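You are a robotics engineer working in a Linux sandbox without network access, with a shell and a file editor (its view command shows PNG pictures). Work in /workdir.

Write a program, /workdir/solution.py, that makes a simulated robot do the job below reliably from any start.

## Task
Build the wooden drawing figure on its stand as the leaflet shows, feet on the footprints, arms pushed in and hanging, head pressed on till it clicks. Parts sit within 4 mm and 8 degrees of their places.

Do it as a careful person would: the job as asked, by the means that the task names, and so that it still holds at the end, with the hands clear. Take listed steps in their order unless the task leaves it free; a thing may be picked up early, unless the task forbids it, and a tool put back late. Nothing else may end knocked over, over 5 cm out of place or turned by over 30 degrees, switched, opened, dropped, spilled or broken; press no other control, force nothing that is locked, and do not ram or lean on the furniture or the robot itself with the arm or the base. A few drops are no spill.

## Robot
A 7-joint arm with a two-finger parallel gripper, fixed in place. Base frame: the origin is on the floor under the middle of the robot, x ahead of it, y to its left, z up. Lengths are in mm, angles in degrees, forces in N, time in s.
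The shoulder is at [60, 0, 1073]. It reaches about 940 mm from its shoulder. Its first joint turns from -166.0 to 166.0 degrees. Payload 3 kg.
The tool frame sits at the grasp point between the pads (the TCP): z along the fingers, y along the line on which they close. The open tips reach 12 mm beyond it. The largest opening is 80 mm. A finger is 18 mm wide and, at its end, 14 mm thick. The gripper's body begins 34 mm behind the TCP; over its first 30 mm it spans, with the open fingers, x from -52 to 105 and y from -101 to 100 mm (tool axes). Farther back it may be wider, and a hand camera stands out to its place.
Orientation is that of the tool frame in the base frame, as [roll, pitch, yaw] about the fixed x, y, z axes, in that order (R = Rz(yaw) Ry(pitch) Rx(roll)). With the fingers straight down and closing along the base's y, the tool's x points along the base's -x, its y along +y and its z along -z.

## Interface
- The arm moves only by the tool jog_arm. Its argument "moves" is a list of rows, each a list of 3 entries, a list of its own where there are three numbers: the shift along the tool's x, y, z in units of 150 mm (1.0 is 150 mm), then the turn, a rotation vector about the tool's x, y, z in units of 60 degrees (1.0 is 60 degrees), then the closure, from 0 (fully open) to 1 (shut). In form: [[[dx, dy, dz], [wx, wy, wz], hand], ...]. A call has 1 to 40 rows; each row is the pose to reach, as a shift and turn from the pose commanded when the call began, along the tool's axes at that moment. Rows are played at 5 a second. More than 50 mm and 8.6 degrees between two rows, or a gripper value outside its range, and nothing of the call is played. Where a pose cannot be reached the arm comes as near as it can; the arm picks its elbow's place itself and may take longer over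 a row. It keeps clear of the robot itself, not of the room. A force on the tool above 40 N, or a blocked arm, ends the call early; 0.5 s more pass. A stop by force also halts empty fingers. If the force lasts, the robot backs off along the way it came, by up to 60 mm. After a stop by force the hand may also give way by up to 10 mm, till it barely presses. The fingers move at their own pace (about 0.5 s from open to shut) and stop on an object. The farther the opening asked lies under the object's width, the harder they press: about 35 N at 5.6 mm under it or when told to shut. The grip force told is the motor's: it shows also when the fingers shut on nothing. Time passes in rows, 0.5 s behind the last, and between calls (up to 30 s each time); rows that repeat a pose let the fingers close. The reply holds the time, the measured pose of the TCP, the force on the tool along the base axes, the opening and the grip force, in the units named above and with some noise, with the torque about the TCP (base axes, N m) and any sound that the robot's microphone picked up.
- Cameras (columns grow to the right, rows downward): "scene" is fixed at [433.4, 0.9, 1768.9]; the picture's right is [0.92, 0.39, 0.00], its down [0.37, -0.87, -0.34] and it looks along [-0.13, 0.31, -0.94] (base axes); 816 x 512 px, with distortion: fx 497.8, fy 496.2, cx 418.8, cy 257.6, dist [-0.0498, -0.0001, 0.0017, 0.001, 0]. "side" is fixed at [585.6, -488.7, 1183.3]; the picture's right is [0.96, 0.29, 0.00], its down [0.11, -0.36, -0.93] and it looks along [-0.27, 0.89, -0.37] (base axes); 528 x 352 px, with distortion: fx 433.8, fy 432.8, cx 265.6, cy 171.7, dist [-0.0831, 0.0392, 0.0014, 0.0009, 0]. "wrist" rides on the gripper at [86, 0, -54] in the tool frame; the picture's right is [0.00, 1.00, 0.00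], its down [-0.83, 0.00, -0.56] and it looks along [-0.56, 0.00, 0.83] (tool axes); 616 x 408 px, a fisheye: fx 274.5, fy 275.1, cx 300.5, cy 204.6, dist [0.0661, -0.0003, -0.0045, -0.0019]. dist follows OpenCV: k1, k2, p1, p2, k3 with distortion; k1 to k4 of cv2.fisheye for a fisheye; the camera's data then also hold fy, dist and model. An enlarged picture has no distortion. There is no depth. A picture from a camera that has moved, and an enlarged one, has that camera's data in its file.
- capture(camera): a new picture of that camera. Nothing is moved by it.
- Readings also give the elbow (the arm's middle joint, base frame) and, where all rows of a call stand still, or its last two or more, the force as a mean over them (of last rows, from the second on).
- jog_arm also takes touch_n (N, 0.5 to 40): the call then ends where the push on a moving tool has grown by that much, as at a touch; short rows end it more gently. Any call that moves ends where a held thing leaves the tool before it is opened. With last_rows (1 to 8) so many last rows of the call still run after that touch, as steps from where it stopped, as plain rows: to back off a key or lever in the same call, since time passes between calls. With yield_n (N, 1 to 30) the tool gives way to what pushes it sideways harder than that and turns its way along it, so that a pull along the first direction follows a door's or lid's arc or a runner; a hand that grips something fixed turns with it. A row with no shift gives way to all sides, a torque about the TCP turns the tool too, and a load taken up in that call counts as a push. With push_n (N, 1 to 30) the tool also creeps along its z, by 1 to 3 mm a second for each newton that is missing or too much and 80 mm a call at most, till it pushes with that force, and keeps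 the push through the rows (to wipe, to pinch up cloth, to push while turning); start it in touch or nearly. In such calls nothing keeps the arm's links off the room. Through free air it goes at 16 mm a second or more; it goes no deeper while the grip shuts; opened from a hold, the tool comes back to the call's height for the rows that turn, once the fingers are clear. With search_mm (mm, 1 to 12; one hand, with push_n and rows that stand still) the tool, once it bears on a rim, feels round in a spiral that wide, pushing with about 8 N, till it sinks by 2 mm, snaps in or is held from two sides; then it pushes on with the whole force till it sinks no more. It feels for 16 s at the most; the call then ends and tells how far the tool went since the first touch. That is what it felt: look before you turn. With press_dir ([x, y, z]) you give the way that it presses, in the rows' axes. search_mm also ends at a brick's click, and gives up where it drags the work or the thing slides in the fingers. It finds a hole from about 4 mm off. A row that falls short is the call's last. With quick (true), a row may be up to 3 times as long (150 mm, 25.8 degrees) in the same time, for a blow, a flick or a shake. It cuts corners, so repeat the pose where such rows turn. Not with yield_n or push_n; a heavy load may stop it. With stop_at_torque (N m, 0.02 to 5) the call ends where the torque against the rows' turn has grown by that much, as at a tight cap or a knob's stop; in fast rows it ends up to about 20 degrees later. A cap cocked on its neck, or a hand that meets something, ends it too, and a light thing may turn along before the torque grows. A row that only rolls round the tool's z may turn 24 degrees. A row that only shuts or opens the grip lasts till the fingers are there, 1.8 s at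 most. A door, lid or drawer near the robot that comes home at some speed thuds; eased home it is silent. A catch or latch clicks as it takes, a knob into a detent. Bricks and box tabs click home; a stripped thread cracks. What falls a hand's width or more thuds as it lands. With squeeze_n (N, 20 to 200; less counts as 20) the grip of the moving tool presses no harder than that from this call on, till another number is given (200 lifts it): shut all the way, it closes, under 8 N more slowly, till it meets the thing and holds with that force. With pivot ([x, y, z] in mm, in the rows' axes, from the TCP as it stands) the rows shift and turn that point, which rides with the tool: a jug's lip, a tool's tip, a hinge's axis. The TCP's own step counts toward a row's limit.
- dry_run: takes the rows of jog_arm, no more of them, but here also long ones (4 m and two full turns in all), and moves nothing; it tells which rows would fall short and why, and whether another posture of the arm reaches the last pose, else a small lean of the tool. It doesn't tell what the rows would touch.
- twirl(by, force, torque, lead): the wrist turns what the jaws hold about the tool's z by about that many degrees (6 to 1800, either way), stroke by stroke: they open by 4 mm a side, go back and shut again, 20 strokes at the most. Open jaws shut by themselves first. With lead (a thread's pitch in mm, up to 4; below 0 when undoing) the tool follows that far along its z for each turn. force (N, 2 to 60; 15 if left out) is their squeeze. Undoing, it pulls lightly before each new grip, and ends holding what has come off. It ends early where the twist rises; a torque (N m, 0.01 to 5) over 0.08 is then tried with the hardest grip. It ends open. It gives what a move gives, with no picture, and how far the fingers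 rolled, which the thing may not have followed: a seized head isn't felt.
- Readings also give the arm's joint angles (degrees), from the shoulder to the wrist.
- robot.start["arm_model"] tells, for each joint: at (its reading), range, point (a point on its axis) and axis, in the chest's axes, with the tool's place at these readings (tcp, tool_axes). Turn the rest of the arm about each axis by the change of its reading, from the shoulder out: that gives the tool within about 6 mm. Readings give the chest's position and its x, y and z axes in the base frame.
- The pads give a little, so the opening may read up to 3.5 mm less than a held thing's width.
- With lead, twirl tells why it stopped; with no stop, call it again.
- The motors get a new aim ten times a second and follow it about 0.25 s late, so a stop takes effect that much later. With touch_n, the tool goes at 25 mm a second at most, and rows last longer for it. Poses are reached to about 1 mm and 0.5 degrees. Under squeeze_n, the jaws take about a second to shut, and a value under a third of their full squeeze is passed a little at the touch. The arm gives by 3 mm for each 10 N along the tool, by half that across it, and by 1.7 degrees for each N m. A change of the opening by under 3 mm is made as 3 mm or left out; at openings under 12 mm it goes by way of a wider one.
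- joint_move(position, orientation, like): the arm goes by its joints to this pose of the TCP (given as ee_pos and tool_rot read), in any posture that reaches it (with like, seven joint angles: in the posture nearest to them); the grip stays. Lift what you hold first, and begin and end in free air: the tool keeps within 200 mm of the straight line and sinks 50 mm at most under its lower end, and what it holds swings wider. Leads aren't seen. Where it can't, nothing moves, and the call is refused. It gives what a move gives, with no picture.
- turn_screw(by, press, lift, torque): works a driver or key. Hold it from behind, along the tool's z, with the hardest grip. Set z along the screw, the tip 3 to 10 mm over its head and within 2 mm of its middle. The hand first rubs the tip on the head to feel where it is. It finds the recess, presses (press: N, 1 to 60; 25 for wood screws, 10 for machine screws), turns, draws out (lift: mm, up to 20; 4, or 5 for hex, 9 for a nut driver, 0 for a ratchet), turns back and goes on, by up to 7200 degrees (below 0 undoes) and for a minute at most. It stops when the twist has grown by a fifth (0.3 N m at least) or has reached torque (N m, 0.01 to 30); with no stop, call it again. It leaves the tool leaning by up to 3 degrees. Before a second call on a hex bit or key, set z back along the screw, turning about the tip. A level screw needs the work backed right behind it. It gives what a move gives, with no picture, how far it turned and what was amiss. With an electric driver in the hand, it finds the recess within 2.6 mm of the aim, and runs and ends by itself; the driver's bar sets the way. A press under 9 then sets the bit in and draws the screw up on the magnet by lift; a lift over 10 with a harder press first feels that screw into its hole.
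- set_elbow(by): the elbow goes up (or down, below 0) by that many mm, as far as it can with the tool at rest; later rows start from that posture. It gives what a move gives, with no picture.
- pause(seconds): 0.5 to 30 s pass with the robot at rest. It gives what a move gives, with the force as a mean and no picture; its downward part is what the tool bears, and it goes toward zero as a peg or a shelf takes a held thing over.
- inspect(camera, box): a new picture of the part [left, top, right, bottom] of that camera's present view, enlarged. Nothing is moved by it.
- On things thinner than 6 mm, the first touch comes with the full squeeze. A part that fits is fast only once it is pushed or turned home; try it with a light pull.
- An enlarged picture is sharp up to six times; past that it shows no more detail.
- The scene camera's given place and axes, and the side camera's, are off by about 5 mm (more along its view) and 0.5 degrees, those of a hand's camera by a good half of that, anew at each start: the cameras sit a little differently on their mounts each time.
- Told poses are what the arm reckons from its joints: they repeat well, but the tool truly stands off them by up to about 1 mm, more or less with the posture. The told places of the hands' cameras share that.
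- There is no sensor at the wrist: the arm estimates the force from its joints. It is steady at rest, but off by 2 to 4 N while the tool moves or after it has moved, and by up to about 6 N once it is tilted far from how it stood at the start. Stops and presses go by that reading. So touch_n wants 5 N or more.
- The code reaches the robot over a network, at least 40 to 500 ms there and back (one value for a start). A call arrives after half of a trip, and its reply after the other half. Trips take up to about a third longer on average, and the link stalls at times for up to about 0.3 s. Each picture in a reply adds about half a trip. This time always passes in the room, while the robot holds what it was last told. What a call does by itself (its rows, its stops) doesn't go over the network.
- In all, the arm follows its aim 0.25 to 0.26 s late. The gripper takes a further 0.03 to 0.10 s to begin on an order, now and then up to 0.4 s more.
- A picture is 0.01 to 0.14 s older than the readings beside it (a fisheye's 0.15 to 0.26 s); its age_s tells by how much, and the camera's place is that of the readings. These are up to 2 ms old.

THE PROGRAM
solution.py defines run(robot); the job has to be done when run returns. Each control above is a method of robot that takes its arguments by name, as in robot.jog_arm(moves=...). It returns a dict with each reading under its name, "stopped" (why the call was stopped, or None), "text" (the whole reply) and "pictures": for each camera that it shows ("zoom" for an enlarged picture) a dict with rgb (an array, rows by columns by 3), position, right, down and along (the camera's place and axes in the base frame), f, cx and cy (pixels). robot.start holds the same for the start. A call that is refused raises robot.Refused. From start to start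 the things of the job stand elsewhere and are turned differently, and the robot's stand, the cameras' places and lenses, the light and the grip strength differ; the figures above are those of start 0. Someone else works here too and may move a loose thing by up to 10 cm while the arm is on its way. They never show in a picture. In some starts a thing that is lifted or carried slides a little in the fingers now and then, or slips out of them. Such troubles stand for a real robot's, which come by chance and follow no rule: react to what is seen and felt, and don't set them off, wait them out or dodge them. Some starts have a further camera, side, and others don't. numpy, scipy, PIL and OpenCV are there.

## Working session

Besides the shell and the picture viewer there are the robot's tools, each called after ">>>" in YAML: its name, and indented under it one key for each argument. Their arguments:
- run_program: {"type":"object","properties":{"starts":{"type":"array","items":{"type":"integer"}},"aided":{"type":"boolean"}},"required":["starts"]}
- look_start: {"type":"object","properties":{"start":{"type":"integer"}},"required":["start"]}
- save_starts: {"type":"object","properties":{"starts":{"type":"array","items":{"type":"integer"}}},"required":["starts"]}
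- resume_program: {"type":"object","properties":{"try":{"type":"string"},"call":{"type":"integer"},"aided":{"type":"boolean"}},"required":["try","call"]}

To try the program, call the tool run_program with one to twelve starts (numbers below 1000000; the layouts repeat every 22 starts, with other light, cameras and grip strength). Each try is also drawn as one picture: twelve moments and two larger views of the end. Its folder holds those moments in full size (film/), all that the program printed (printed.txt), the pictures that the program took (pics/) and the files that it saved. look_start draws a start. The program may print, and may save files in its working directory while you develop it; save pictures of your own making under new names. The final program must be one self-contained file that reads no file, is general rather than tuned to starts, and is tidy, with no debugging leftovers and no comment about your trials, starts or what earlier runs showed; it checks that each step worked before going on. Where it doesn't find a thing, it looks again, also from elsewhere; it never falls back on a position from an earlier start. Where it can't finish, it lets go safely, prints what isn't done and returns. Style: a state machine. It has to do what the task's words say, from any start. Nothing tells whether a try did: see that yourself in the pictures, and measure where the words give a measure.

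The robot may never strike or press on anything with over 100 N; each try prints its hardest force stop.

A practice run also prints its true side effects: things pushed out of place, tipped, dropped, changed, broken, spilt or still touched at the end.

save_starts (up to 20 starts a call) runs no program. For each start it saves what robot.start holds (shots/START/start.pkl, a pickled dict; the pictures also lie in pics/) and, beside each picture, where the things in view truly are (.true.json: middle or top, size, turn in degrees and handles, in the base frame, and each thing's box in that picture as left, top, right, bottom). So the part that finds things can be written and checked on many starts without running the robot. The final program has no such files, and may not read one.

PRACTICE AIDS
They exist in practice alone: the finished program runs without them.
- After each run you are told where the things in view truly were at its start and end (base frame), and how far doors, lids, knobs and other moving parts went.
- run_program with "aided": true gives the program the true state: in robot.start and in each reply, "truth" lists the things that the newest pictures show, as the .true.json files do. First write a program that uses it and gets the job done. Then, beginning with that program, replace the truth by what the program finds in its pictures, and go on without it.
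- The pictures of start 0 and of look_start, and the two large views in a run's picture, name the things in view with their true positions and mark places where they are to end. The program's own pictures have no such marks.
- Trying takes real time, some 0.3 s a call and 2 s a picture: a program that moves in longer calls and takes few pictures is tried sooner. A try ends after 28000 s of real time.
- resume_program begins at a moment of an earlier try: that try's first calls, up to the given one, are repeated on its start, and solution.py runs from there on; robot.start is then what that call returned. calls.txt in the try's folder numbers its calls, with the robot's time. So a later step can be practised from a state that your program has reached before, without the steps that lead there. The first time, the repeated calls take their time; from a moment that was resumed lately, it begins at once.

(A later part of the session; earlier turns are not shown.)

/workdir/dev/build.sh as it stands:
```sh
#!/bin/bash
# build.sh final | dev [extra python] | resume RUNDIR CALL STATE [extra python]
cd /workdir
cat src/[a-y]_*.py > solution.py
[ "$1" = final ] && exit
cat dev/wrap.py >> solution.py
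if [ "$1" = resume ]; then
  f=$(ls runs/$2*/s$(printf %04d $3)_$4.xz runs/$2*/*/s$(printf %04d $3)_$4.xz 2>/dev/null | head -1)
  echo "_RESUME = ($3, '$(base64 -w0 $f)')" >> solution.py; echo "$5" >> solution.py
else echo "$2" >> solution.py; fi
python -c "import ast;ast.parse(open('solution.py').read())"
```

```bash
cd /workdir; cat src/h_job.py | head -320
```

```text
# ---------------------------------------------------------------------------------------------------- the job

class Job:
    """The state machine. A state does one step, checks it and returns the next state; trouble leads to `recover`."""

    def __init__(self, robot):
        self.robot, self.hand, self.room = robot, Hand(robot), Room()
        self.pilot, self.chain = Pilot(self.hand, self.room), self.hand.chain
        self.plan = None
        self.zones, self.way_back = [], []
        self.at_figure = self.clicked = False
        self.counts, self.collisions, self.replans = Counter(), 0, 0

    def run(self):
        state = self.find_stand
        while state:
            try:
                state = state()
            except Trouble as trouble:
                print(f"{state.__name__}: {trouble}")
                state = self.after_trouble(state, trouble)

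    def count(self, event):
        """Counts an event at this stage of the figure, and tells how often it came before."""
        self.counts[event, len(self.room.built)] += 1
        return self.counts[event, len(self.room.built)] - 1

    def so_far(self, event):
        return self.counts[event, len(self.room.built)]

    def gives_up(self):
        return self.so_far("setback") > MOST_SETBACKS or self.collisions > MOST_COLLISIONS

    def facing(self, point):
        """The azimuth from which to look at a point: from the robot, and from a little elsewhere after setbacks."""
        return azimuth_of(-point) + (0, 12, -12)[self.so_far("setback") % 3]

    def look_again(self, point):
        """Notes that the place round a point, or the board there, is to be surveyed."""
        near = [board.T[:3, 3] for board in self.room.boards if np.linalg.norm(board.T[:2, 3] - point[:2]) < 110]
        centre = near[0] if near else np.r_[point[:2], self.room.table_height + 9]
        if all(np.linalg.norm(centre - zone) > 100 for zone in self.zones):
            self.zones.append(centre)

    def tool_at_goal(self, out=0.0):
        """The tool pose that has the held part so many mm short of its goal."""
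        return moved(self.plan.goal.T @ invert(self.hand.load.T), self.plan.goal.out * out)

    # ------------------------------------------------------------------------------------------------ finding

    def find_stand(self):
        hand, room = self.hand, self.room
        hand.slide(moved(hand.at, Z * max(0, START_HEIGHT - hand.at[2, 3])))
        azimuth = (None, 20, 70, -30, 120, -80)[self.count("look round") % 6]
        views = []
        if azimuth is not None:
            spot = 480 * heading(azimuth) + Z * room.table_height
            views = self.pilot.views(spot + lathe((0, 420)), (azimuth + 180, 72, 500))
        for view in views + [View(self.robot.capture(camera="scene")["pictures"]["scene"], np.ones(3))]:
            centre = view.on_plane(view.centre[None], room.table_height)[0]
            room.stand = find_stand([view], room.table_height, centre, 600)
            if room.stand:
                return self.map_table
        raise Trouble("the stand is not in sight")

    def map_table(self):
        """Finds the leaflet, the boards and the table's edge, and how the hand camera sits on its mount."""
        room, centre = self.room, self.room.stand.T[:3, 3]
        facing, wide = self.facing(centre), []
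        for aside in (-250, 0, 250):
            spot = centre + heading(facing + 90) * aside
            wide += self.pilot.views(spot + lathe((0, 420)), (facing - aside / 10, 72, 500))
        stand = wide and find_stand(wide, room.table_height, centre, 150)
        leaflet = stand and find_leaflet(wide, room.table_height, centre)
        if not leaflet:
            raise Trouble("the stand and the leaflet are not both in sight")
        room.stand, room.leaflet, centre = stand, leaflet, stand.T[:3, 3]
        sights = ((0, 85, 300), (110, 65, 230), (50, 60, 200), (0, 45, 200), (-100, 60, 210), (-50, 80, 240))
        close = self.pilot.views(centre + lathe((0, 75)), *[(facing + a, e, d) for a, e, d in sights])
        mount, fit = fit_mount(close + wide, stand.T)
        if fit.support < SURE_SUPPORT or len(close) < 4:
            raise Trouble("the footprints do not show clearly")
        self.hand.mount, room.stand.T, room.table_height = mount, fit.T, fit.T[2, 3] + stand.shape.low[2]
        room.leaflet = find_leaflet(wide, room.table_height, centre) or leaflet
        room.boards = find_boards(wide, room.table_height, centre, 520, room.leaflet)
        room.table = TableTop(wide, room.table_height, centre, room.boards + [room.stand])
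        for board in sorted(room.boards, key=lambda board: -board.T[:3, 3] @ room.leaflet.T[:3, 0]):
            self.look_again(board.T[:3, 3])
        return self.choose

    def survey(self):
        """Finds the things round the next place on the list, from five sides."""
        room, centre = self.room, self.zones.pop(0)
        sights = [(self.facing(centre) + a, e, 450) for a, e in ((-75, 58), (-20, 52), (0, 85), (30, 55), (85, 60))]
        views = self.pilot.views(centre + lathe((-15, 215), (45, 215)), *sights)
        if len(views) < 3:
            raise Trouble("a place on the table cannot be seen from enough sides")
        for board in find_boards(views, room.table_height, centre, 200, room.leaflet):
            room.boards = [board] + [b for b in room.boards if np.linalg.norm(b.middle - board.middle) > 200]
            room.hanger = find_hanger(views, board) or room.hanger
        wanted = [slot.kind for slot in SLOTS.values() if slot.name not in room.built]
        found, strays = find_parts(views, room, centre, 290, wanted)
        for part in room.loose:
            if (np.linalg.norm(part.middle - centre) > 200 and all(overlap(part, other) < 0.1 for other in found)
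                    and sum(other.kind == part.kind for other in found) < wanted.count(part.kind)):
                found.append(part)
        room.loose = found
        room.clutter = np.vstack([room.clutter[np.linalg.norm(room.clutter - centre, axis=1) > 290],
                                  strays[np.linalg.norm(strays - centre, axis=1) < 220]])
        return self.choose

    def search(self):
        """Picks the next place to look for a missing part: round the stand, on the boards, then on the rest of the
        table. Once its slot is checked, too: the part may have come along with its carrier."""
        room, slot = self.room, self.room.open_slots()[0]
        if self.so_far("search") == 1 and slot.carriers and not self.count("slot check"):
            room.built[slot.name] = Thing(slot.kind, room.seat(slot))
            return self.check
        spots = apply(room.leaflet.T, grid((-175, 175, -600, 600), (-120, -330), (9,)))
        spots = spots[(room.table.depth(spots) > -60) & (np.linalg.norm(spots[:, :2], axis=1) < 900)]
        places = [thing.T[:3, 3] for thing in [room.stand] + room.boards] + list(spots)
        searches = self.count("search")
        if searches >= 2 * len(places):
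            return self.finish
        self.look_again(places[searches % len(places)])
        return self.survey

    def find_figure(self):
        """Finds the stand again, with all that is built on it."""
        room, centre = self.room, self.room.stand.T[:3, 3]
        sights = [(self.facing(centre) + a, e, 520) for a, e in ((-50, 60), (0, 75), (50, 60))]
        views = self.pilot.views(centre + lathe((0, 190), (150, 150)), *sights)
        T = find_figure(views, room) if views else None
        if T is None:
            raise Trouble("the stand is not in sight")
        change = T @ invert(room.stand.T)
        if np.linalg.norm((T - room.stand.T)[:3, 3]) > 2.5 or angle_between(T[:3, 0], room.stand.T[:3, 0]) > 3:
            for thing in [room.stand, *room.built.values()]:
                thing.T = change @ thing.T
        self.at_figure = False
        return self.replan if self.hand.load else self.check

    # ------------------------------------------------------------------------------------------------ taking

    def wants_touch_up(self, slot):
        """Whether a built part is too far off its seat; a leg that carries other parts is left alone for longer."""
        if slot.kind == "head" and not self.clicked:
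            return True
        carries = any(slot.name in SLOTS[name].carriers for name in self.room.built)
        most_spin = 2.5 if slot.kind != "lower leg" else 6 if carries else 4
        return not self.room.sits_within(slot, 3 if carries else 2.2, most_spin)

    def choose(self):
        """Plans the next move: a touch-up of a built part, else the next part in the leaflet's order."""
        room, slots = self.room, self.room.open_slots()
        if self.zones:
            return self.survey
        room.slack = 2 if self.so_far("no grip") else 0
        for slot in (SLOTS[name] for name in room.built):
            if self.wants_touch_up(slot) and self.count(f"touch up the {slot.name}") < 3:
                if slot.kind == "head":
                    return self.press_head
                self.plan = plan_touch_up(room, self.chain, slot)
                if self.plan:
                    return self.approach
        if not slots:
            return self.finish
        parts = [part for part in room.loose if part.kind == slots[0].kind]
        if not parts:
            return self.search
        self.plan = plan_step(room, self.chain, slots)
        if (not self.plan or self.plan.awkward) and self.so_far("detour") < 10:
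            bearable = self.plan if self.plan and self.plan.cost < HOPELESS_COST else None
            self.plan = plan_detour(room, self.chain, slots, bearable) or self.plan
            if self.plan and not self.plan.goal.slot:
                self.count("detour")
        if not self.plan and room.slack and (resorts := self.count("last resort")) < 9:
            self.plan = plan_last_resort(room, self.chain, slots[0].kind, resorts % 3 < 2)
        if not self.plan:
            self.count("no grip")
            self.look_again(parts[0].middle)
            raise Trouble(f"the {slots[0].kind} cannot be gripped where it is")
        return self.approach

    def locate(self, part, views):
        """Measures the part that is about to be gripped."""
        loose, goal = part in self.room.loose, self.plan.goal
        fit = measure_loose(views, self.room, part) if loose else measure_built(views, self.room, goal.slot, False)
        if fit.support < (FAIR_SUPPORT if loose else LEAST_SUPPORT):
            self.look_again(part.middle)
            raise Trouble(f"the {part.kind} is not where it was")
        if not loose:
            goal.T = moved(goal.T, (fit.T - part.T)[:3, 3])
        turned, part.T = rotation_vector(fit.T[:3, :3] @ part.T[:3, :3].T), fit.T
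        if np.linalg.norm(turned) > 20:
            raise Trouble(f"the {part.kind} lies otherwise than it seemed")

    def approach(self):
        """Comes up to the part with open jaws, and measures it on the way. Wood where none was calls for a survey."""
        hand, room, part, grip = self.hand, self.room, self.plan.part, self.plan.grip
        hand.set_gap(grip.opening)
        if not self.pilot.travel(approach(grip.on(part), grip.overhead)[-1], like=grip.q):
            raise Trouble(f"there is no clear way to the {part.kind}")
        views = [hand.photograph(part.middle + lathe((0, 130)))]
        if part in room.loose:
            self.locate(part, views)
            if shows_strays(views[0], room) and not self.count("strays"):
                self.look_again(part.middle)
                return self.survey
        self.way_back = [hand.at]
        if hand.slide(backed(grip.on(part), LAST_LOOK), 5, touch=15):
            self.look_again(part.middle)
            raise Collision(f"the hand met something on the way to the {part.kind}")
        self.locate(part, views + [hand.photograph(part.corners)])
        return self.reach_in

    def reach_in(self):
        """Takes the fingers gently to their place at the part."""
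        hand, room, part, grip = self.hand, self.room, self.plan.part, self.plan.grip
        tool = grip.on(part)
        tool = moved(tool, Z * max(0, -0.7 - room.headroom(apply(tool, np.vstack(hand_pieces(grip.opening)))).min()))
        clearance = Clearance(room, self.chain, part, room.slack + 2.5)
        if clearance.of_hand(approach(tool, False)[:3], grip.opening).min() < 0:
            raise Trouble(f"there is less room round the {part.kind} than it seemed")
        self.way_back.append(backed(tool, LAST_LOOK))
        hand.slide(backed(tool, LAST_LOOK))
        if hand.slide(backed(tool, 10), 5, touch=10) or hand.slide(tool, 2.5, touch=10):
            if np.linalg.norm((hand.at - tool)[:3, 3]) > 2.5:
                self.look_again(part.middle)
                raise Trouble(f"the fingers met something on the way to the {part.kind}")
            hand.slide(backed(hand.at, 1))
        return self.take if grip.width else self.nudge

    def nudge(self):
        """Pushes the part out of a tight place, and comes back the same way."""
        hand, plan = self.hand, self.plan
        self.room.shunned.append(hand.at)
        self.way_back.append(hand.at)
        hand.slide(moved(hand.at, plan.exit[0]), 10, touch=8)
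        self.go_back()
        plan.part.T = plan.goal.T
        self.look_again(plan.part.middle)
        return self.find_figure

    def take(self):
        """Grips the part, and lifts it out unless it is only to be touched up."""
        hand, room, part, grip, tool = self.hand, self.room, self.plan.part, self.plan.grip, self.hand.at
        hold = invert(tool) @ turn(Z, grip.twist, tool[:3, 3]) @ part.T
        hand.set_gap(0)
        if not max(grip.width - 5, EMPTY_GAP) < hand.gap < max(grip.width + 3, grip.opening - 16):
            self.look_again(part.middle)
            raise Trouble(f"the jaws did not close on the {part.kind}")
        hand.load, self.replans = Thing(part.kind, hold), 0
        if part not in room.loose:
            return self.set_right
        room.loose.remove(part)
        self.way_back = [moved(tool, by) for by in self.plan.exit[::-1]]
        self.go_back()
        return self.carry

    # ------------------------------------------------------------------------------------------------ joining

    def carry(self):
        if not self.pilot.travel(self.tool_at_goal(self.plan.goal.standoff), like=self.plan.q):
            raise Trouble("there is no clear way to the part's place")
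        return self.check_hold

    def measure_hold(self):
        """Measures the part in the jaws, and tells how far it is from where it was thought to be."""
        hand = self.hand
        view, part = hand.photograph(hand.carried().corners, of_load=True), hand.carried()
        fit = measure_held(view, self.room, hand.at, part)
        if fit.support >= LEAST_SUPPORT:
            hand.load.T = invert(hand.at) @ fit.T
        if self.plan.goal.slot and fit.support < (SURE_SUPPORT if part.kind == "arm" else FAIR_SUPPORT):
            raise Trouble(f"the {part.kind} cannot be made out in the jaws")
        return np.linalg.norm(hand.carried().corners - part.corners, axis=1).max()

    def plans_as_held(self, goals, slack):
        grip = replace(self.plan.grip, T=invert(self.hand.load.T))
        return Planner(self.room, self.chain, self.plan.part, slack).placings([grip], goals)

    def check_hold(self):
        """Measures the part in the jaws, and whether the hand still has room at its goal."""
        if not self.plan.grip.by_peg:
            self.measure_hold()
        if not self.plans_as_held([self.plan.goal], 2):
            raise Trouble(f"the {self.hand.load.kind} sits otherwise in the jaws than planned")
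        self.hand.slide(self.tool_at_goal(self.plan.goal.standoff))
        return self.align if self.plan.goal.slot else self.set_down

    def replan(self):
        """Finds a goal for the part as it is held; after several tries, a place to put it down for a new grip."""
        room, plans = self.room, []
        self.replans += 1
        if self.plan.goal.slot and self.replans <= 2 and not self.gives_up():
            for slot in sorted(room.open_slots(), key=lambda slot: slot is not self.plan.goal.slot):
                if slot.kind == self.hand.load.kind and not plans:
                    plans = self.plans_as_held(slot_goals(room, slot), 1)
        hanging = Thing(self.hand.load.kind, pose(self.hand.at[:3, 3], axes(-Z, X)) @ self.hand.load.T)
        for part, lift in product((self.plan.part, hanging), (0, 4, 8, 16)):
            plans = plans or self.plans_as_held(rest_goals(room, part, lift), 1)
        if not plans or self.replans > MOST_SETBACKS:
            return self.finish
        self.plan = plans[0]
        return self.carry

    def sights(self, target, height, count):
        """Poses round the way in, so far short of the goal, from which the camera sees most of the target."""
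        hub, clearance = self.tool_at_goal(height), Clearance(self.room, self.chain)
        asides = [0 * Z] + [aside for far in (30, 45, 65) for aside in ring(self.plan.goal.out, far, 12)]
        spots = np.array([moved(hub, aside) for aside in asides])
        merit, chosen = share_in_sight(spots, target, self.hand.gap, self.hand.load.pieces), []
        for i in np.argsort(np.linalg.norm(asides, axis=1) / 300 - merit):
            apart = all(np.linalg.norm((spots[i] - other)[:3, 3]) > 45 for other in chosen)
            if merit[i] > 0.2 and len(chosen) < count and apart and self.pilot.can_slide(clearance, hub, spots[i], 3):
                chosen.append(spots[i])
        return hub, chosen
```

```bash
cd /workdir; cat src/h_job.py | tail -n +321
```

```text
    def measure_seat(self, views):
        """Measures what the held part goes onto, and moves the goal along. Of two carriers one may be hidden."""
        room, goal = self.room, self.plan.goal
        fits = {room.built[name]: measure_built(views, room, SLOTS[name], False) for name in goal.slot.carriers}
        fits = fits or {room.stand: measure_footprints(views, room)}
        clearest = max(fits, key=lambda thing: fits[thing].seen)
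        change = (fits[clearest].T - clearest.T)[:3, 3]
        for thing, fit in fits.items():
            hidden = fit.seen < 25 and thing is not clearest
            if fit.support < LEAST_SUPPORT and not hidden:
                raise Trouble(f"the {thing.kind} is not where it was")
            thing.T = moved(thing.T, change) if hidden else fit.T
        goal.T = room.seat(goal.slot) @ turn(goal.slot.axis, goal.spin)

    def align(self):
        """Looks past the held part at its seat, from afar and then from near by."""
        hand, room, goal = self.hand, self.room, self.plan.goal
        target = np.vstack([room.built[name].skin for name in goal.slot.carriers] or
                           [apply(room.stand.T, points) for points in FOOTPRINTS])
        near = some(target[np.linalg.norm(target - goal.T[:3, 3], axis=1) < 60], 150)
        self.at_figure, self.way_back, views = True, [hand.at], []
        for height, count in ((goal.standoff, 1), (goal.slot.travel + 12, 2)):
            hub, spots = self.sights(near, height, count)
            hand.slide(hub)
            self.way_back[1:] = [hub]
            for spot in spots:
                hand.slide(spot)
                views.append(hand.photograph(target))
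                if spot is spots[-1] and count > 1:
                    self.measure_hold()
                hand.slide(hub)
            if views:
                self.measure_seat(views)
        if not views:
            raise Trouble("the part's seat cannot be seen")
        return self.push_in if goal.slot.kind == "arm" else self.set_on

    def tool_at_joint(self, by):
        """The tool pose, with the attitude that it has now, that has the held part's joint at its goal, shifted."""
        hand, goal = self.hand, self.plan.goal
        return moved(hand.at, apply(goal.T, goal.slot.joint) + by - apply(hand.carried().T, goal.slot.joint))

    def tries_at_peg(self):
        """Brings the part just short of its peg or hole, first at the measured place and then all round it, starting
        along the camera's line of sight; gives the tool's seated pose for each try."""
        hand, goal = self.hand, self.plan.goal
        across = axes(goal.out, (hand.at @ CAMERA - goal.T)[:3, 3])
        for hop in [0 * Z] + [across @ heading(angle) * 2 for angle in (0, 180, 60, 240, 120, 300)]:
            hand.slide(moved(self.tool_at_goal(goal.slot.travel + 12), hop), 10)
            if hop.any() and self.measure_hold() > 3.5:
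                raise Trouble(f"the {goal.slot.name} has slid in the jaws")
            for out in (7.5, 3):
                hand.slide(self.tool_at_joint(hop + goal.out * (goal.slot.travel + out)), 2.5)
            yield self.tool_at_joint(hop)
            hand.slide(self.tool_at_joint(hop + goal.out * (goal.slot.travel + 5)), 3)
        raise Trouble(f"the {goal.slot.name} missed its peg")

    def press(self, seated, force):
        """Goes down till this force is felt, and tells how far above its seated pose the tool is then."""
        gap = self.hand.gap
        if not self.hand.slide(moved(seated, -Z * (4 + 0.5 * force)), 2, touch=force):
            raise Trouble("nothing was felt where the seat should be")
        if abs(self.hand.gap - gap) > 1.5:
            raise Trouble("the part gave way in the jaws")
        return (self.hand.at - seated)[2, 3]

    def set_on(self):
        """Lowers the part onto its peg. The head stays half way down, to be pressed on later."""
        goal = self.plan.goal
        for seated in self.tries_at_peg():
            height = self.press(seated, 7)
            if height < goal.slot.travel - 3:
                break
        if goal.slot.kind == "head":
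            goal.T, self.clicked = moved(goal.T, Z * height), False
        elif height > 2.5:
            self.press(seated, 14)
        return self.release

    def press_head(self):
        """Presses on the head's crown with the shut fingertips till it clicks."""
        hand, room, slot = self.hand, self.room, SLOTS["head"]
        head = room.built["head"]
        crown = apply(head.T, Z * (head.shape.high[2] + FINGER_REACH))
        tools = np.array([pose(crown + 35 * Z, axes(-Z, heading(azimuth))) for azimuth in range(0, 360, 30)])
        strain = self.chain.postures(tools, lambda q: np.zeros(len(q)))[1]
        hand.set_gap(1)
        if not self.pilot.travel(*tools[np.argsort(strain)]):
            raise Trouble("there is no clear way to the head")
        self.at_figure, self.way_back = True, [hand.at]
        fit = measure_built([hand.photograph(head.corners)], room, slot)
        if fit.support < LEAST_SUPPORT or np.linalg.norm((fit.T - head.T)[:3, 3]) > 6:
            raise Trouble("the head is not where it was")
        touching = pose(crown, hand.at[:3, :3])
        hand.slide(moved(touching, 5 * Z), 10)
        for force in (24, 30):
            hand.slide(moved(touching, -Z * (room.misfit(slot)[0] + 0.5 * force)), 1, touch=force)
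            self.clicked |= "snap" in hand.heard or "click" in hand.heard
            if self.clicked:
                break
        self.go_back()
        return self.check

    def lean(self):
        """How far the chest stands back from the arm that is put in."""
        chest = self.room.built["chest block"]
        fit = measure_lean(self.hand.photograph(chest.corners), self.room)
        if fit.support < LEAST_SUPPORT:
            raise Trouble("the chest cannot be watched from here")
        return (chest.middle - Thing(chest.kind, fit.T).middle) @ self.plan.goal.out

    def tool_at_depth(self, depth):
        """The tool pose, straight on from the present one, that has the held arm's peg so deep in its hole."""
        out, at = self.plan.goal.out, self.hand.at
        return moved(at, out * ((self.tool_at_joint(out * (self.plan.goal.slot.travel - depth)) - at)[:3, 3] @ out))

    def ease_in(self, depth, upright):
        """Takes the peg to this depth, then dips and lifts it till the chest has slipped back over it to `upright`.
        Tells how far the chest still stands back."""
        tool, out = self.tool_at_depth(depth), self.plan.goal.out
        pivot = (tool @ self.hand.load.T)[:3, 3] + 13 * out
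        for lift in (0, -1.7, -3.4, 0.8, 2.5, 4.2, 2.5, 0.8, -0.8, -2.5, 0):
            self.hand.slide(turn(np.cross(Z, out), lift, pivot) @ tool, 1, touch=8)
            lean = self.lean() - upright
            if lean < 1.2:
                break
        return lean

    def push_in(self):
        """Works an arm's peg into the chest. The figure gives way too lightly to be felt, so it is watched.
        A peg that has entered is never drawn out again: it would take the chest along."""
        goal, part = self.plan.goal, self.plan.part
        for _ in self.tries_at_peg():
            upright = self.lean()
            if self.ease_in(5.5, upright) < 2.2:
                break
        self.room.built[goal.slot.name], part.T = part, goal.T
        for depth in (10.5, 15):
            lean = self.ease_in(depth, upright)
            if lean > 4:
                self.hand.slide(self.tool_at_depth(depth - lean), 1, touch=8)
                return self.release
        return self.seat_arm(self.tool_at_depth(goal.slot.travel))

    def seat_arm(self, seated):
        """Wiggles an arm a little past its seat, and turns the chest by it till that faces squarely ahead."""
        hand, goal, chest = self.hand, self.plan.goal, self.room.built["chest block"]
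        twist = self.room.misfit(SLOTS["chest block"])[1]
        square = turn(Z, -twist, chest.T[:3, 3])
        way = line(hand.at, moved(seated, goal.out * -2.5), 0.5)[-32:]
        hand.trace([moved(tool, Z * math.sin(i * math.pi / 4)) for i, tool in enumerate(way)], touch=8)
        if abs(twist) > 2:
            hand.slide(turn(Z, -math.copysign(TWIST_PLAY, twist), chest.T[:3, 3]) @ square @ seated, 2, touch=8)
        hand.slide(square @ seated, 2, touch=8)
        goal.T, chest.T = square @ goal.T, square @ chest.T
        return self.release

    def set_right(self):
        """Turns a built part to its place and pushes it home."""
        hand, goal = self.hand, self.plan.goal
        seated = self.tool_at_goal()
        hand.slide(moved(seated, goal.out * max(0, (hand.carried().T - goal.T)[:3, 3] @ goal.out)), 3, touch=12)
        if goal.slot.kind == "arm":
            return self.seat_arm(seated)
        self.press(seated, 7)
        return self.release

    def set_down(self):
        """Lowers the part till it is felt to rest, or till the hand's body is just above the ground."""
        hand = self.hand
        self.way_back = [hand.at]
        spare = self.room.headroom(apply(self.tool_at_goal(), np.vstack(hand_pieces(hand.gap, 0.5)[6:]))).min()
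        hand.slide(self.tool_at_goal(8), 10, touch=10)
        hand.slide(self.tool_at_goal(-min(12, spare)), 1.5, touch=6)
        return self.release

    def release(self):
        hand, room, goal = self.hand, self.room, self.plan.goal
        if goal.slot:
            room.built[goal.slot.name] = Thing(goal.slot.kind, goal.T @ turn(goal.slot.axis, -goal.spin))
        else:
            room.loose.append(hand.carried())
            self.look_again(goal.T[:3, 3])
        self.way_back = [backed(hand.at, BACK_OFF)]
        hand.set_gap(max(self.plan.grip.width, hand.gap) + RELEASE_PLAY)
        hand.wait(1)
        self.go_back()
        return self.finish if self.gives_up() else self.check

    def check(self):
        """Measures the built parts from two or three corners. One that is missed at two looks counts as loose."""
        room, centre = self.room, self.room.stand.T[:3, 3]
        self.at_figure = True
        if room.built:
            points = np.vstack([part.corners for part in room.built.values()])
            corners = azimuth_of(room.stand.T[:3, 0]) + np.arange(45, 360, 90)
            corners = sorted(corners, key=lambda a: angle_between(heading(a), heading(self.facing(centre))))
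            has_arm = any(part.kind == "arm" for part in room.built.values())
            distance, elevation = 200 + 0.45 * np.ptp(points[:, 2]), 35 + 8 * (self.so_far("setback") % 2)
            levels = np.arange(centre[2] + 50, points[:, 2].max() + 30, 110)
            bands = [points[np.abs(points[:, 2] - level) < 60] for level in levels]
            bands = [band for band in bands if len(band)]
            groups = [self.pilot.views(points, (a, elevation, distance), details=bands) for a in corners[:2 + has_arm]]
            groups = [group for group in groups if group]
            if len(groups) < 2:
                raise Trouble("the figure cannot be seen from enough sides")
            reconcile(groups, room)
            fits = {name: measure_built(sum(groups, []), room, SLOTS[name]) for name in room.built}
            missing = [name for name, fit in fits.items() if fit.support < LEAST_SUPPORT and fit.seen > 20]
            if missing and self.count("missing") % 2 == 0:
                raise Trouble(f"the {missing[0]} is not to be seen in its place")
            for name, fit in fits.items():
                room.built[name].T = fit.T
                if name in missing or any(carrier not in room.built for carrier in SLOTS[name].carriers):
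                    del room.built[name]
                    self.look_again(centre)
        self.at_figure = False
        return self.choose

    # ------------------------------------------------------------------------------------------------ trouble

    def after_trouble(self, state, trouble):
        """Notes the tool pose that went wrong, and picks the state that deals with it."""
        if state in (self.approach, self.reach_in, self.take):
            self.room.shunned.append(self.plan.grip.on(self.plan.part))
        elif self.hand.load:
            self.room.shunned.append(self.tool_at_goal())
        self.count("setback")
        self.collisions += isinstance(trouble, Collision)
        if state == self.finish:
            return self.finish if self.count("finish") < 2 else None
        may_put_down = self.hand.load and self.gives_up() and self.count("put down") < 3
        return self.recover if may_put_down or not self.gives_up() else self.finish

    def go_back(self):
        """Takes the hand back into free air."""
        while self.way_back:
            self.hand.slide(self.way_back.pop(), 15)

    def recover(self):
        """Gets the hand clear, then goes on from what it holds and from a new look at the place."""
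        hand, room = self.hand, self.room
        if not room.table:
            return self.find_stand
        if hand.load:
            hand.wait(1)
        if hand.load and self.plan.part in room.built.values():
            return self.release
        lost = hand.closure == 1 and not hand.load
        if lost:
            self.look_again(hand.at[:3, 3])
            if hand.gap > EMPTY_GAP:
                hand.set_gap(max(self.plan.grip.opening, hand.gap + 5))
            slot = self.plan.goal.slot
            if self.at_figure and slot and slot.name not in room.built:
                room.built[slot.name] = Thing(slot.kind, room.seat(slot))
        self.go_back()
        if not hand.load:
            hand.set_gap(80 if hand.closure == 1 else hand.gap)
        if self.at_figure or lost:
            return self.find_figure
        return self.replan if hand.load else self.choose

    def finish(self):
        """Lets go of what is still held, gets clear, and tells what is not done."""
        hand, room = self.hand, self.room
        self.go_back()
        if hand.load:
            ground = room.ground(hand.at[None, :3, 3])[0]
            hand.slide(moved(hand.at, Z * (ground - hand.carried().corners[:, 2].min() - 4)), 10, touch=6)
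            self.way_back = [backed(hand.at, BACK_OFF)]
            hand.set_gap(hand.gap + RELEASE_PLAY)
            self.go_back()
        self.pilot.travel(moved(hand.at, Z * 60))
        return None

    def report(self):
        faults = []
        for name, slot in SLOTS.items():
            if name not in self.room.built:
                faults.append(f"the {name} is not on the figure")
            elif not self.room.sits_within(slot, 4, 8):
                faults.append(f"the {name} does not sit right")
            elif slot.kind == "head" and not self.clicked:
                faults.append("the head has not clicked")
        print("Not done: " + "; ".join(faults) + "." if faults else "The figure is built.")


def run(robot):
    job = Job(robot)
    job.run()
    job.report()
```

```bash
cd /workdir; cat src/e_tell.py src/f_hand.py
```

```text
# ---------------------------------------------------------------------------------------------------- measuring

FINE = (4, 2, 1, 0.5, 0.5)
WIDE = (12, 7, 4, 2, 1, 0.5)


def best_fit(fit_from, guess, other_guesses, rivals=(), enough=GOOD_SUPPORT):
    """The best fit from a guess and its rivals and, if that is poor, from other guesses; repeated while it gains."""
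    fits = [fit_from(T, FINE) for T in [guess, *rivals]]
    if max(fit.support for fit in fits) < enough:
        fits += [fit_from(T, WIDE) for T in [guess, *rivals, *other_guesses]]
    fit = max(fits, key=lambda fit: fit.support * fit.seen ** 0.7 * (1.05 if fit is fits[0] else 1))
    while (again := fit_from(fit.T, FINE)).support > fit.support + 0.03:
        fit = again
    return fit


def rolled(part):
    """The poses that an arm may be mistaken for: only its peg tells them apart."""
    return [part.T @ turn(Z, roll) for roll in (45, 90, 135, 180, -135, -90, -45)] if part.kind == "arm" else []


def reconcile(groups, room):
    """Takes out the arm's small errors: shifts each group of views till all agree on where the figure is."""
    names = [name for name, part in room.built.items() if part.kind != "arm"]
    pieces = [piece for name in names for piece in Thing(SLOTS[name].kind, room.drawn(name)).pieces]
    joint = fit_pose(sum(groups, []), pieces, np.eye(4), doubt(3, 0.3), FINE).T
    for group in groups:
        own = fit_pose(group, pieces, joint, doubt(1.5, 0.01), FINE).T
        for view in group:
            view.T = moved(view.T, (joint - own)[:3, 3])


def masks_of(views, things):
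    """For each view, where the hand or one of these things is."""
    pieces = [piece for thing in things for piece in thing.pieces]
    return [view.covered | view.silhouette(pieces, 3) for view in views]


def measure_loose(views, room, part):
    """The fit of a loose part near where it was last seen."""
    upright = part.T[2, 2] > 0.999
    weight = doubt((4, 4, 0.7 if len(views) > 1 else 0.05), (0.1, 0.1, 5) if upright else (0.5, 0.5, 5))
    hidden = hiding_masks(views, part, room.parts() + [room.hanger] * bool(room.hanger))

    def fit_from(T, reaches):
        fit = fit_pose(views, part.shape.pieces, T, weight, reaches, hidden=hidden)
        T = with_true_roll(views, room, Thing(part.kind, fit.T), hidden, 0.15)
        return fit if T is fit.T else fit_pose(views, part.shape.pieces, T, weight, FINE[1:], hidden=hidden)

    return best_fit(fit_from, part.T, [])


def measure_held(view, room, tool, part):
    """The fit of the part in the jaws, which may have slid, turned or rolled between the pads."""
    axis, pivot = part.T[:3, 2], apply(invert(part.T), tool[:3, 3]) * Z
    weight = doubt((1.5, 1, 1.5), (1, 3, 1), tool[:3, :3])
    weight[3:, 3:] = np.linalg.inv(np.linalg.inv(weight[3:, 3:]) + 6 ** 2 * np.outer(axis, axis))
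    slid = [moved(turn(tool[:3, 1], angle, tool[:3, 3]) @ part.T @ shift(0, 0, along), -Z * drop)
            for angle in (0, 12, -12, 25, -25, 40, -40) for drop in (0, 9) for along in (0, 15, -15)]
    hidden = masks_of([view], room.parts())
    return best_fit(lambda T, reaches: fit_pose([view], part.shape.pieces, T, weight, (*reaches, 0.5), hidden=hidden,
                                                step=3, pivot=pivot), part.T, slid[1:], rolled(part), SURE_SUPPORT)


def measure_built(views, room, slot, turning=True):
    """The fit of a built part, which may stand out of its seat or, if `turning`, be turned about its peg."""
    part = room.built[slot.name]
    free = slot.axis ** 2 * (turning and slot.kind not in ROUND)
    weight = doubt((3, 3, 3), (1 if slot.kind == "arm" else 0.1) + 10 * free, part.T[:3, :3])
    hidden = masks_of(views, [other for other in room.parts() + [room.hanger] if other and other is not part])
    turned = [part.T @ turn(slot.axis, a) for a in (15, -15, 30, -30, 50, -50, 75, -75)] if free.any() else []
    return best_fit(lambda T, reaches: fit_pose(views, part.shape.pieces, T, weight, reaches, hidden=hidden,
                                                pivot=np.zeros(3)), part.T, turned, [room.seat(slot)] * turning)


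def measure_lean(view, room):
    """The fit of the chest, which gives way sideways as the figure leans."""
    chest, weight = room.built["chest block"], doubt((6, 6, 0.4), (0.3, 0.3, 1.5))
    hidden = masks_of([view], [part for part in room.parts() if part is not chest])
    return best_fit(lambda T, reaches: fit_pose([view], chest.shape.pieces, T, weight, reaches, hidden=hidden),
                    chest.T, [moved(chest.T, by) for by in ring(Z, 6, 6)])


def measure_footprints(views, room):
    """The fit of the stand, by what shows of its footprints."""
    hidden, weight = masks_of(views, room.parts()), doubt((3, 3, 0.7), (0.01, 0.01, 0.05))
    return best_fit(lambda T, reaches: fit_pose(views, FOOTPRINTS, T, weight, reaches, cream, hidden), room.stand.T, [])


def find_figure(views, room):
    """The pose of the stand, with what is built on it, after it may have been moved; or None."""
    stand = find_stand(views, room.table_height, room.stand.T[:3, 3], 150)
    if not stand or not room.built:
        return stand and stand.T
    pieces = [apply(invert(room.stand.T), piece) for part in room.built.values() for piece in part.pieces]
    upright, weight = pose(stand.T[:3, 3], room.stand.T[:3, :3]), doubt((3, 3, 0.01), (0.001, 0.001, 10))
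    upright[2, 3] = room.stand.T[2, 3]
    fit = best_fit(lambda T, reaches: fit_pose(views, pieces, T, weight, reaches), upright,
                   [upright @ turn(Z, yaw) for yaw in range(20, 360, 20)])
    if fit.support > LEAST_SUPPORT:
        return fit.T
    return stand.T if np.linalg.norm((stand.T - room.stand.T)[:2, 3]) > 4 else room.stand.T


# ---------------------------------------------------------------------------------------------------- the robot

class Trouble(Exception):
    """A step went otherwise than planned."""


class Refusal(Trouble):
    """The robot would not make a move."""


class Collision(Trouble):
    """The arm ran into something."""


class Hand:
    """Moves the robot's tool, takes pictures with its camera and keeps its latest readings.

    `load` is the part in the jaws, with its pose in the tool frame. The camera's told places differ from those that
    follow from the tool's readings by `camera_offset`; `mount` is how it truly sits, against its nominal pose.
    """

    def __init__(self, robot):
        self.robot, self.chain = robot, Chain(robot.start)
        self.closure, self.load, self.rested = 0.0, None, True
        self.note(robot.start)
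        self.lens = robot.start["pictures"]["wrist"]
        self.camera_offset = self.lens["position"] - (self.at @ CAMERA)[:3, 3]
        self.mount, self.gains = np.eye(4), np.ones(3)

    def note(self, reply):
        self.at = pose(reply["ee_pos"], Rotation.from_euler("xyz", reply["tool_rot"], degrees=True).as_matrix())
        self.q, self.gap = np.array(reply["joint angles"], float), reply["finger_gap"]
        self.stopped, self.heard = reply.get("stopped"), str(reply.get("heard", ""))

    def order(self, control, **arguments):
        self.rested = False
        try:
            self.note(control(**arguments))
        except self.robot.Refused as refusal:
            raise Refusal(f"the robot refused a move: {refusal}") from refusal
        if self.load and self.gap < EMPTY_GAP:
            self.load = None
            raise Trouble("the part slipped out of the fingers")
        if self.stopped and "touch_n" not in arguments:
            raise Collision(f"the arm was stopped: {self.stopped}")

    def trace(self, tools, touch=None):
        """Goes through these poses in short steps. With `touch` (N), tells whether a touch ended the move."""
        changes = [invert(self.at) @ tool for tool in tools]
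        rows = [[list(T[:3, 3] / 150), list(rotation_vector(T[:3, :3]) / 60), self.closure] for T in changes]
        self.order(self.robot.jog_arm, moves=rows, **({"touch_n": touch} if touch else {}))
        return bool(self.stopped)

    def slide(self, goal, step=30, touch=None):
        """Goes straight to a pose."""
        change = invert(self.at) @ goal
        way, twist = change[:3, 3], rotation_vector(change[:3, :3])
        count = int(np.clip(max(np.linalg.norm(way) / step, np.linalg.norm(twist) / 5) + 1, 1, 40))
        shares = np.arange(1, count + 1) / count
        return self.trace([self.at @ moved(turn(twist, share), way * share) for share in shares], touch)

    def swing(self, tools, q):
        """Goes to the last of these poses by the joints, else through all of them; tells whether it got there."""
        goal = tools[-1]
        angles = Rotation.from_matrix(goal[:3, :3]).as_euler("xyz", degrees=True)
        try:
            self.order(self.robot.joint_move, position=list(goal[:3, 3]), orientation=list(angles), like=list(q))
        except Refusal:
            self.trace(tools)
        return np.abs(self.at - goal)[:3].max(0) @ [30, 30, 30, 1] < 6 and np.abs(self.q - q).max() < 30

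    def set_gap(self, gap):
        self.load, self.closure = None, float(np.clip(1 - gap / 80, 0, 1))
        self.order(self.robot.jog_arm, moves=[[[0, 0, 0], [0, 0, 0], self.closure]] * 2)

    def wait(self, seconds):
        self.order(self.robot.pause, seconds=seconds)
        self.rested = True

    def carried(self):
        return Thing(self.load.kind, self.at @ self.load.T)

    def viewpoint(self, points, azimuth, elevation, distance):
        """The tool pose that sees the points from there, aimed off them so that the jaws and their load hide little."""
        along = -turn(np.cross(heading(azimuth), Z), elevation)[:3, :3] @ heading(azimuth)
        straight = pose((points.min(0) + points.max(0)) / 2 - distance * along, axes(along, heading(azimuth - 90)))
        aims = grid((8, 18), (0, 20, -20, 32, -32)) if self.load else np.array([(8, 0)])
        tools = np.array([straight @ turn(X, -lead) @ turn(Y, swerve) @ invert(CAMERA) for lead, swerve in aims])
        shares = share_in_sight(tools, some(points, 200), self.gap, self.load.pieces if self.load else ())
        return tools[np.argmax(shares - np.linalg.norm(aims, axis=1) / 400)]

    def photograph(self, points, of_load=False):
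        """An enlarged picture of the hand camera that takes in these points."""
        if not self.rested:
            self.wait(0.5)
        local = apply(invert(self.at @ CAMERA), points)
        off_axis = np.hypot(local[:, 0], local[:, 1]) + 1e-9
        angle = np.arctan2(off_axis, local[:, 2])
        radius = self.lens["f"] * angle * (1 + self.lens["dist"][0] * angle ** 2)
        size = np.array(self.lens["rgb"].shape[1::-1])
        pixels = np.clip(local[:, :2] * (radius / off_axis)[:, None] + [self.lens["cx"], self.lens["cy"]], 0, size)
        half = int(np.clip(np.ptp(pixels, axis=0).max() / 2 + 12, 50, size[1] / 2 - 4))
        middle = np.clip((pixels.min(0) + pixels.max(0)) / 2, half, size - half).astype(int)
        reply = self.robot.inspect(camera="wrist", box=[int(n) for n in (*(middle - half), *(middle + half))])
        view = View(reply["pictures"]["zoom"], self.gains)
        view.told = moved(view.told, -self.camera_offset)
        self.gains, view.T = view.gains, view.told @ self.mount
        view.covered = view.silhouette([apply(self.at, p) for p in hand_pieces(self.gap, 0.5)[:7]], 2)
        if self.load and not of_load:
            view.covered |= view.silhouette(self.carried().pieces, round(1.5 * view.scale(self.at[:3, 3])))
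        return view


class Pilot:
    """Takes the hand through free air, on the lowest way that keeps it and its load clear of all things."""

    def __init__(self, hand, room):
        self.hand, self.room, self.chain = hand, room, hand.chain

    def free_space(self, clearance, tools, q, caution=1):
        """The room round the robot and its load. The load may have slid: its room is divided by `caution`."""
        space, load = np.minimum(clearance.of_hand(tools, self.hand.gap), clearance.of_links(q)), self.hand.load
        if load:
            above = self.room.headroom(apply(tools @ load.T, load.shape.corners)).min(1)
            space = np.minimum(space, np.minimum(clearance.of_load(tools @ load.T, load.shape) / caution, above))
        return space

    def can_slide(self, clearance, start, end, margin):
        """Whether the straight way between two poses near the present one is within reach and clear."""
        tools = line(start, end)
        q, reached = self.chain.solve(tools, np.tile(self.hand.q, (len(tools), 1)), ease=False, steps=12)
        return reached.all() and self.free_space(clearance, tools, q).min() >= margin

    def leg(self, start, q_start, goal, q_goal):
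        """Tool poses and joint angles along a straight line of the joints."""
        count = int(max(np.abs(q_goal - q_start).max() / 1.5, 3))
        share = np.linspace(0, 1, count + 1)[:, None]
        q = q_start + share * (q_goal - q_start)
        tools = self.chain.forward(q)[0]
        tools[:, :3, 3] += (1 - share) * (start - tools[0])[:3, 3] + share * (goal - tools[-1])[:3, 3]
        tools[-1] = goal
        return tools, q

    def stopover(self, end, q, q_other, level):
        """A pose at this level above one end of a way, with its posture; or None. If need be, it is drawn in towards
        the robot and turned part way to the posture at the other end."""
        shares = np.array([[0], [0.15], [0.3], [0.5]])
        seeds = q + shares * (q_other - q)
        tools = self.chain.forward(seeds)[0]
        tools[:, :3, 3] = end[:3, 3] + (level - end[2, 3]) * (Z - 2 * shares * heading(azimuth_of(end[:3, 3])))
        postures, reached = self.chain.solve(tools, seeds, ease=False, steps=20)
        return (tools[reached][0], postures[reached][0]) if reached.any() else None

    def route(self, clearance, start, end, margin, caution):
        """The legs of a clear way between two (pose, posture), or None."""
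        ends, q_ends = (np.array(column) for column in zip(start, end))
        space_at_ends = self.free_space(clearance, ends, q_ends, caution)
        if space_at_ends[1] < 0:
            return None
        low, high = np.sort(ends[:, 2, 3])
        for level in np.r_[np.arange(low, high - 20, 45), high + np.array([0, 25, 50, 80, 120, 170, 230, 300, 380])]:
            lower = np.flatnonzero(ends[:, 2, 3] < level - 1)
            stops = [self.stopover(ends[i], q_ends[i], q_ends[1 - i], level) for i in lower]
            stops = [start, *filter(None, stops), end]
            legs = [self.leg(*a, *b) for a, b in zip(stops, stops[1:])]
            tools, q = (np.concatenate(column) for column in zip(*legs))
            from_ends = np.linalg.norm(tools[:, None, :3, 3] - ends[:, :3, 3], axis=2)
            wanted = np.minimum(margin, (space_at_ends - 1.5 + 0.1 * from_ends).min(1))
            if np.all(self.free_space(clearance, tools, q, caution) >= wanted):
                return legs
        return None

    def sidestep(self, clearance, tool, q):
        """The roomiest (pose, posture) that a short, straight and clear way from this one leads to."""
        directions = [unit(direction) for direction in grid(*[(-1, 0, 1)] * 3) if direction.any()]
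        lengths = np.arange(0, 91, 9)
        tools = np.array([moved(tool, direction * length) for direction in directions for length in lengths])
        postures, reached = self.chain.solve(tools, np.tile(q, (len(tools), 1)), ease=False, steps=12)
        space = np.where(reached, self.free_space(clearance, tools, postures), -np.inf).reshape(-1, len(lengths))
        clear = np.logical_and.accumulate(space >= min(space[0, 0] - 0.5, 3), axis=1)
        best = np.where(clear, np.minimum(space, 30) - lengths / 20, -np.inf).argmax()
        return tools[best], postures[best]

    def route_with_sidesteps(self, clearance, start, end):
        """The legs of a clear way out of a tight place or into one, or None."""
        if self.free_space(clearance, end[0][None], end[1][None])[0] < -self.room.slack - 1:
            return None
        first, last = self.sidestep(clearance, *start), self.sidestep(clearance, *end)
        legs = self.route(clearance, first, last, 5, 1)
        return legs and [self.leg(*start, *first), *legs, self.leg(*last, *end)]

    def posture(self, goal, like):
        """A posture for a pose, like the given one or else near the present one; or None."""
        if like is None:
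            (q,), (strain,) = self.chain.postures(goal, lambda q: np.abs(q - self.hand.q).max(1) / 200)
            return q if np.isfinite(strain) else None
        (q,), (reached,) = self.chain.solve(goal, [like], ease=False, steps=20)
        return q if reached else None

    def travel(self, *goals, like=None):
        """Goes to the first of these poses that can be reached, in a posture like the given one; tells if it did."""
        clearance = Clearance(self.room, self.chain)
        for (margin, caution), goal in product(((28, 2), (TRANSIT_MARGIN, 1.5), (3, 1), (None, 1)), goals):
            q = self.posture(goal, like)
            if q is None:
                continue
            if margin:
                legs = self.route(clearance, (self.hand.at, self.hand.q), (goal, q), margin, caution)
            else:
                legs = self.route_with_sidesteps(clearance, (self.hand.at, self.hand.q), (goal, q))
            if legs and self.follow(legs):
                return True
        return False

    def follow(self, legs):
        for tools, q in legs:
            for rows in np.array_split(np.arange(1, len(q)), math.ceil(len(q) / 30)):
                if not self.hand.swing(tools[rows], q[rows[-1]]):
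                    return False
        return True

    def views(self, points, *sights, details=()):
        """Pictures of the points, or of each of these details of them, from about these (azimuth, elevation,
        distance), where the hand can get there."""
        views = []
        options = [(0, 0, 1), (0, 8, 1), (15, 0, 1), (-15, 0, 1), (0, 8, 1.25), (0, -10, 1), (30, 0, 1), (-30, 0, 1)]
        for azimuth, elevation, distance in sights:
            poses = [self.hand.viewpoint(points, azimuth + a, elevation + e, distance * d) for a, e, d in options]
            if self.travel(*poses):
                views += [self.hand.photograph(detail) for detail in details or [points]]
        return views
```

```bash
cd /workdir; dev/build.sh final; tail -5 solution.py; wc -l solution.py; cp solution.py /tmp/final_054.py; md5sum solution.py
```

```text
def run(robot):
    job = Job(robot)
    job.run()
    job.report()
2394 solution.py
3ea8e0e30d4d439ec1a9e5e3feb7560f  solution.py
```

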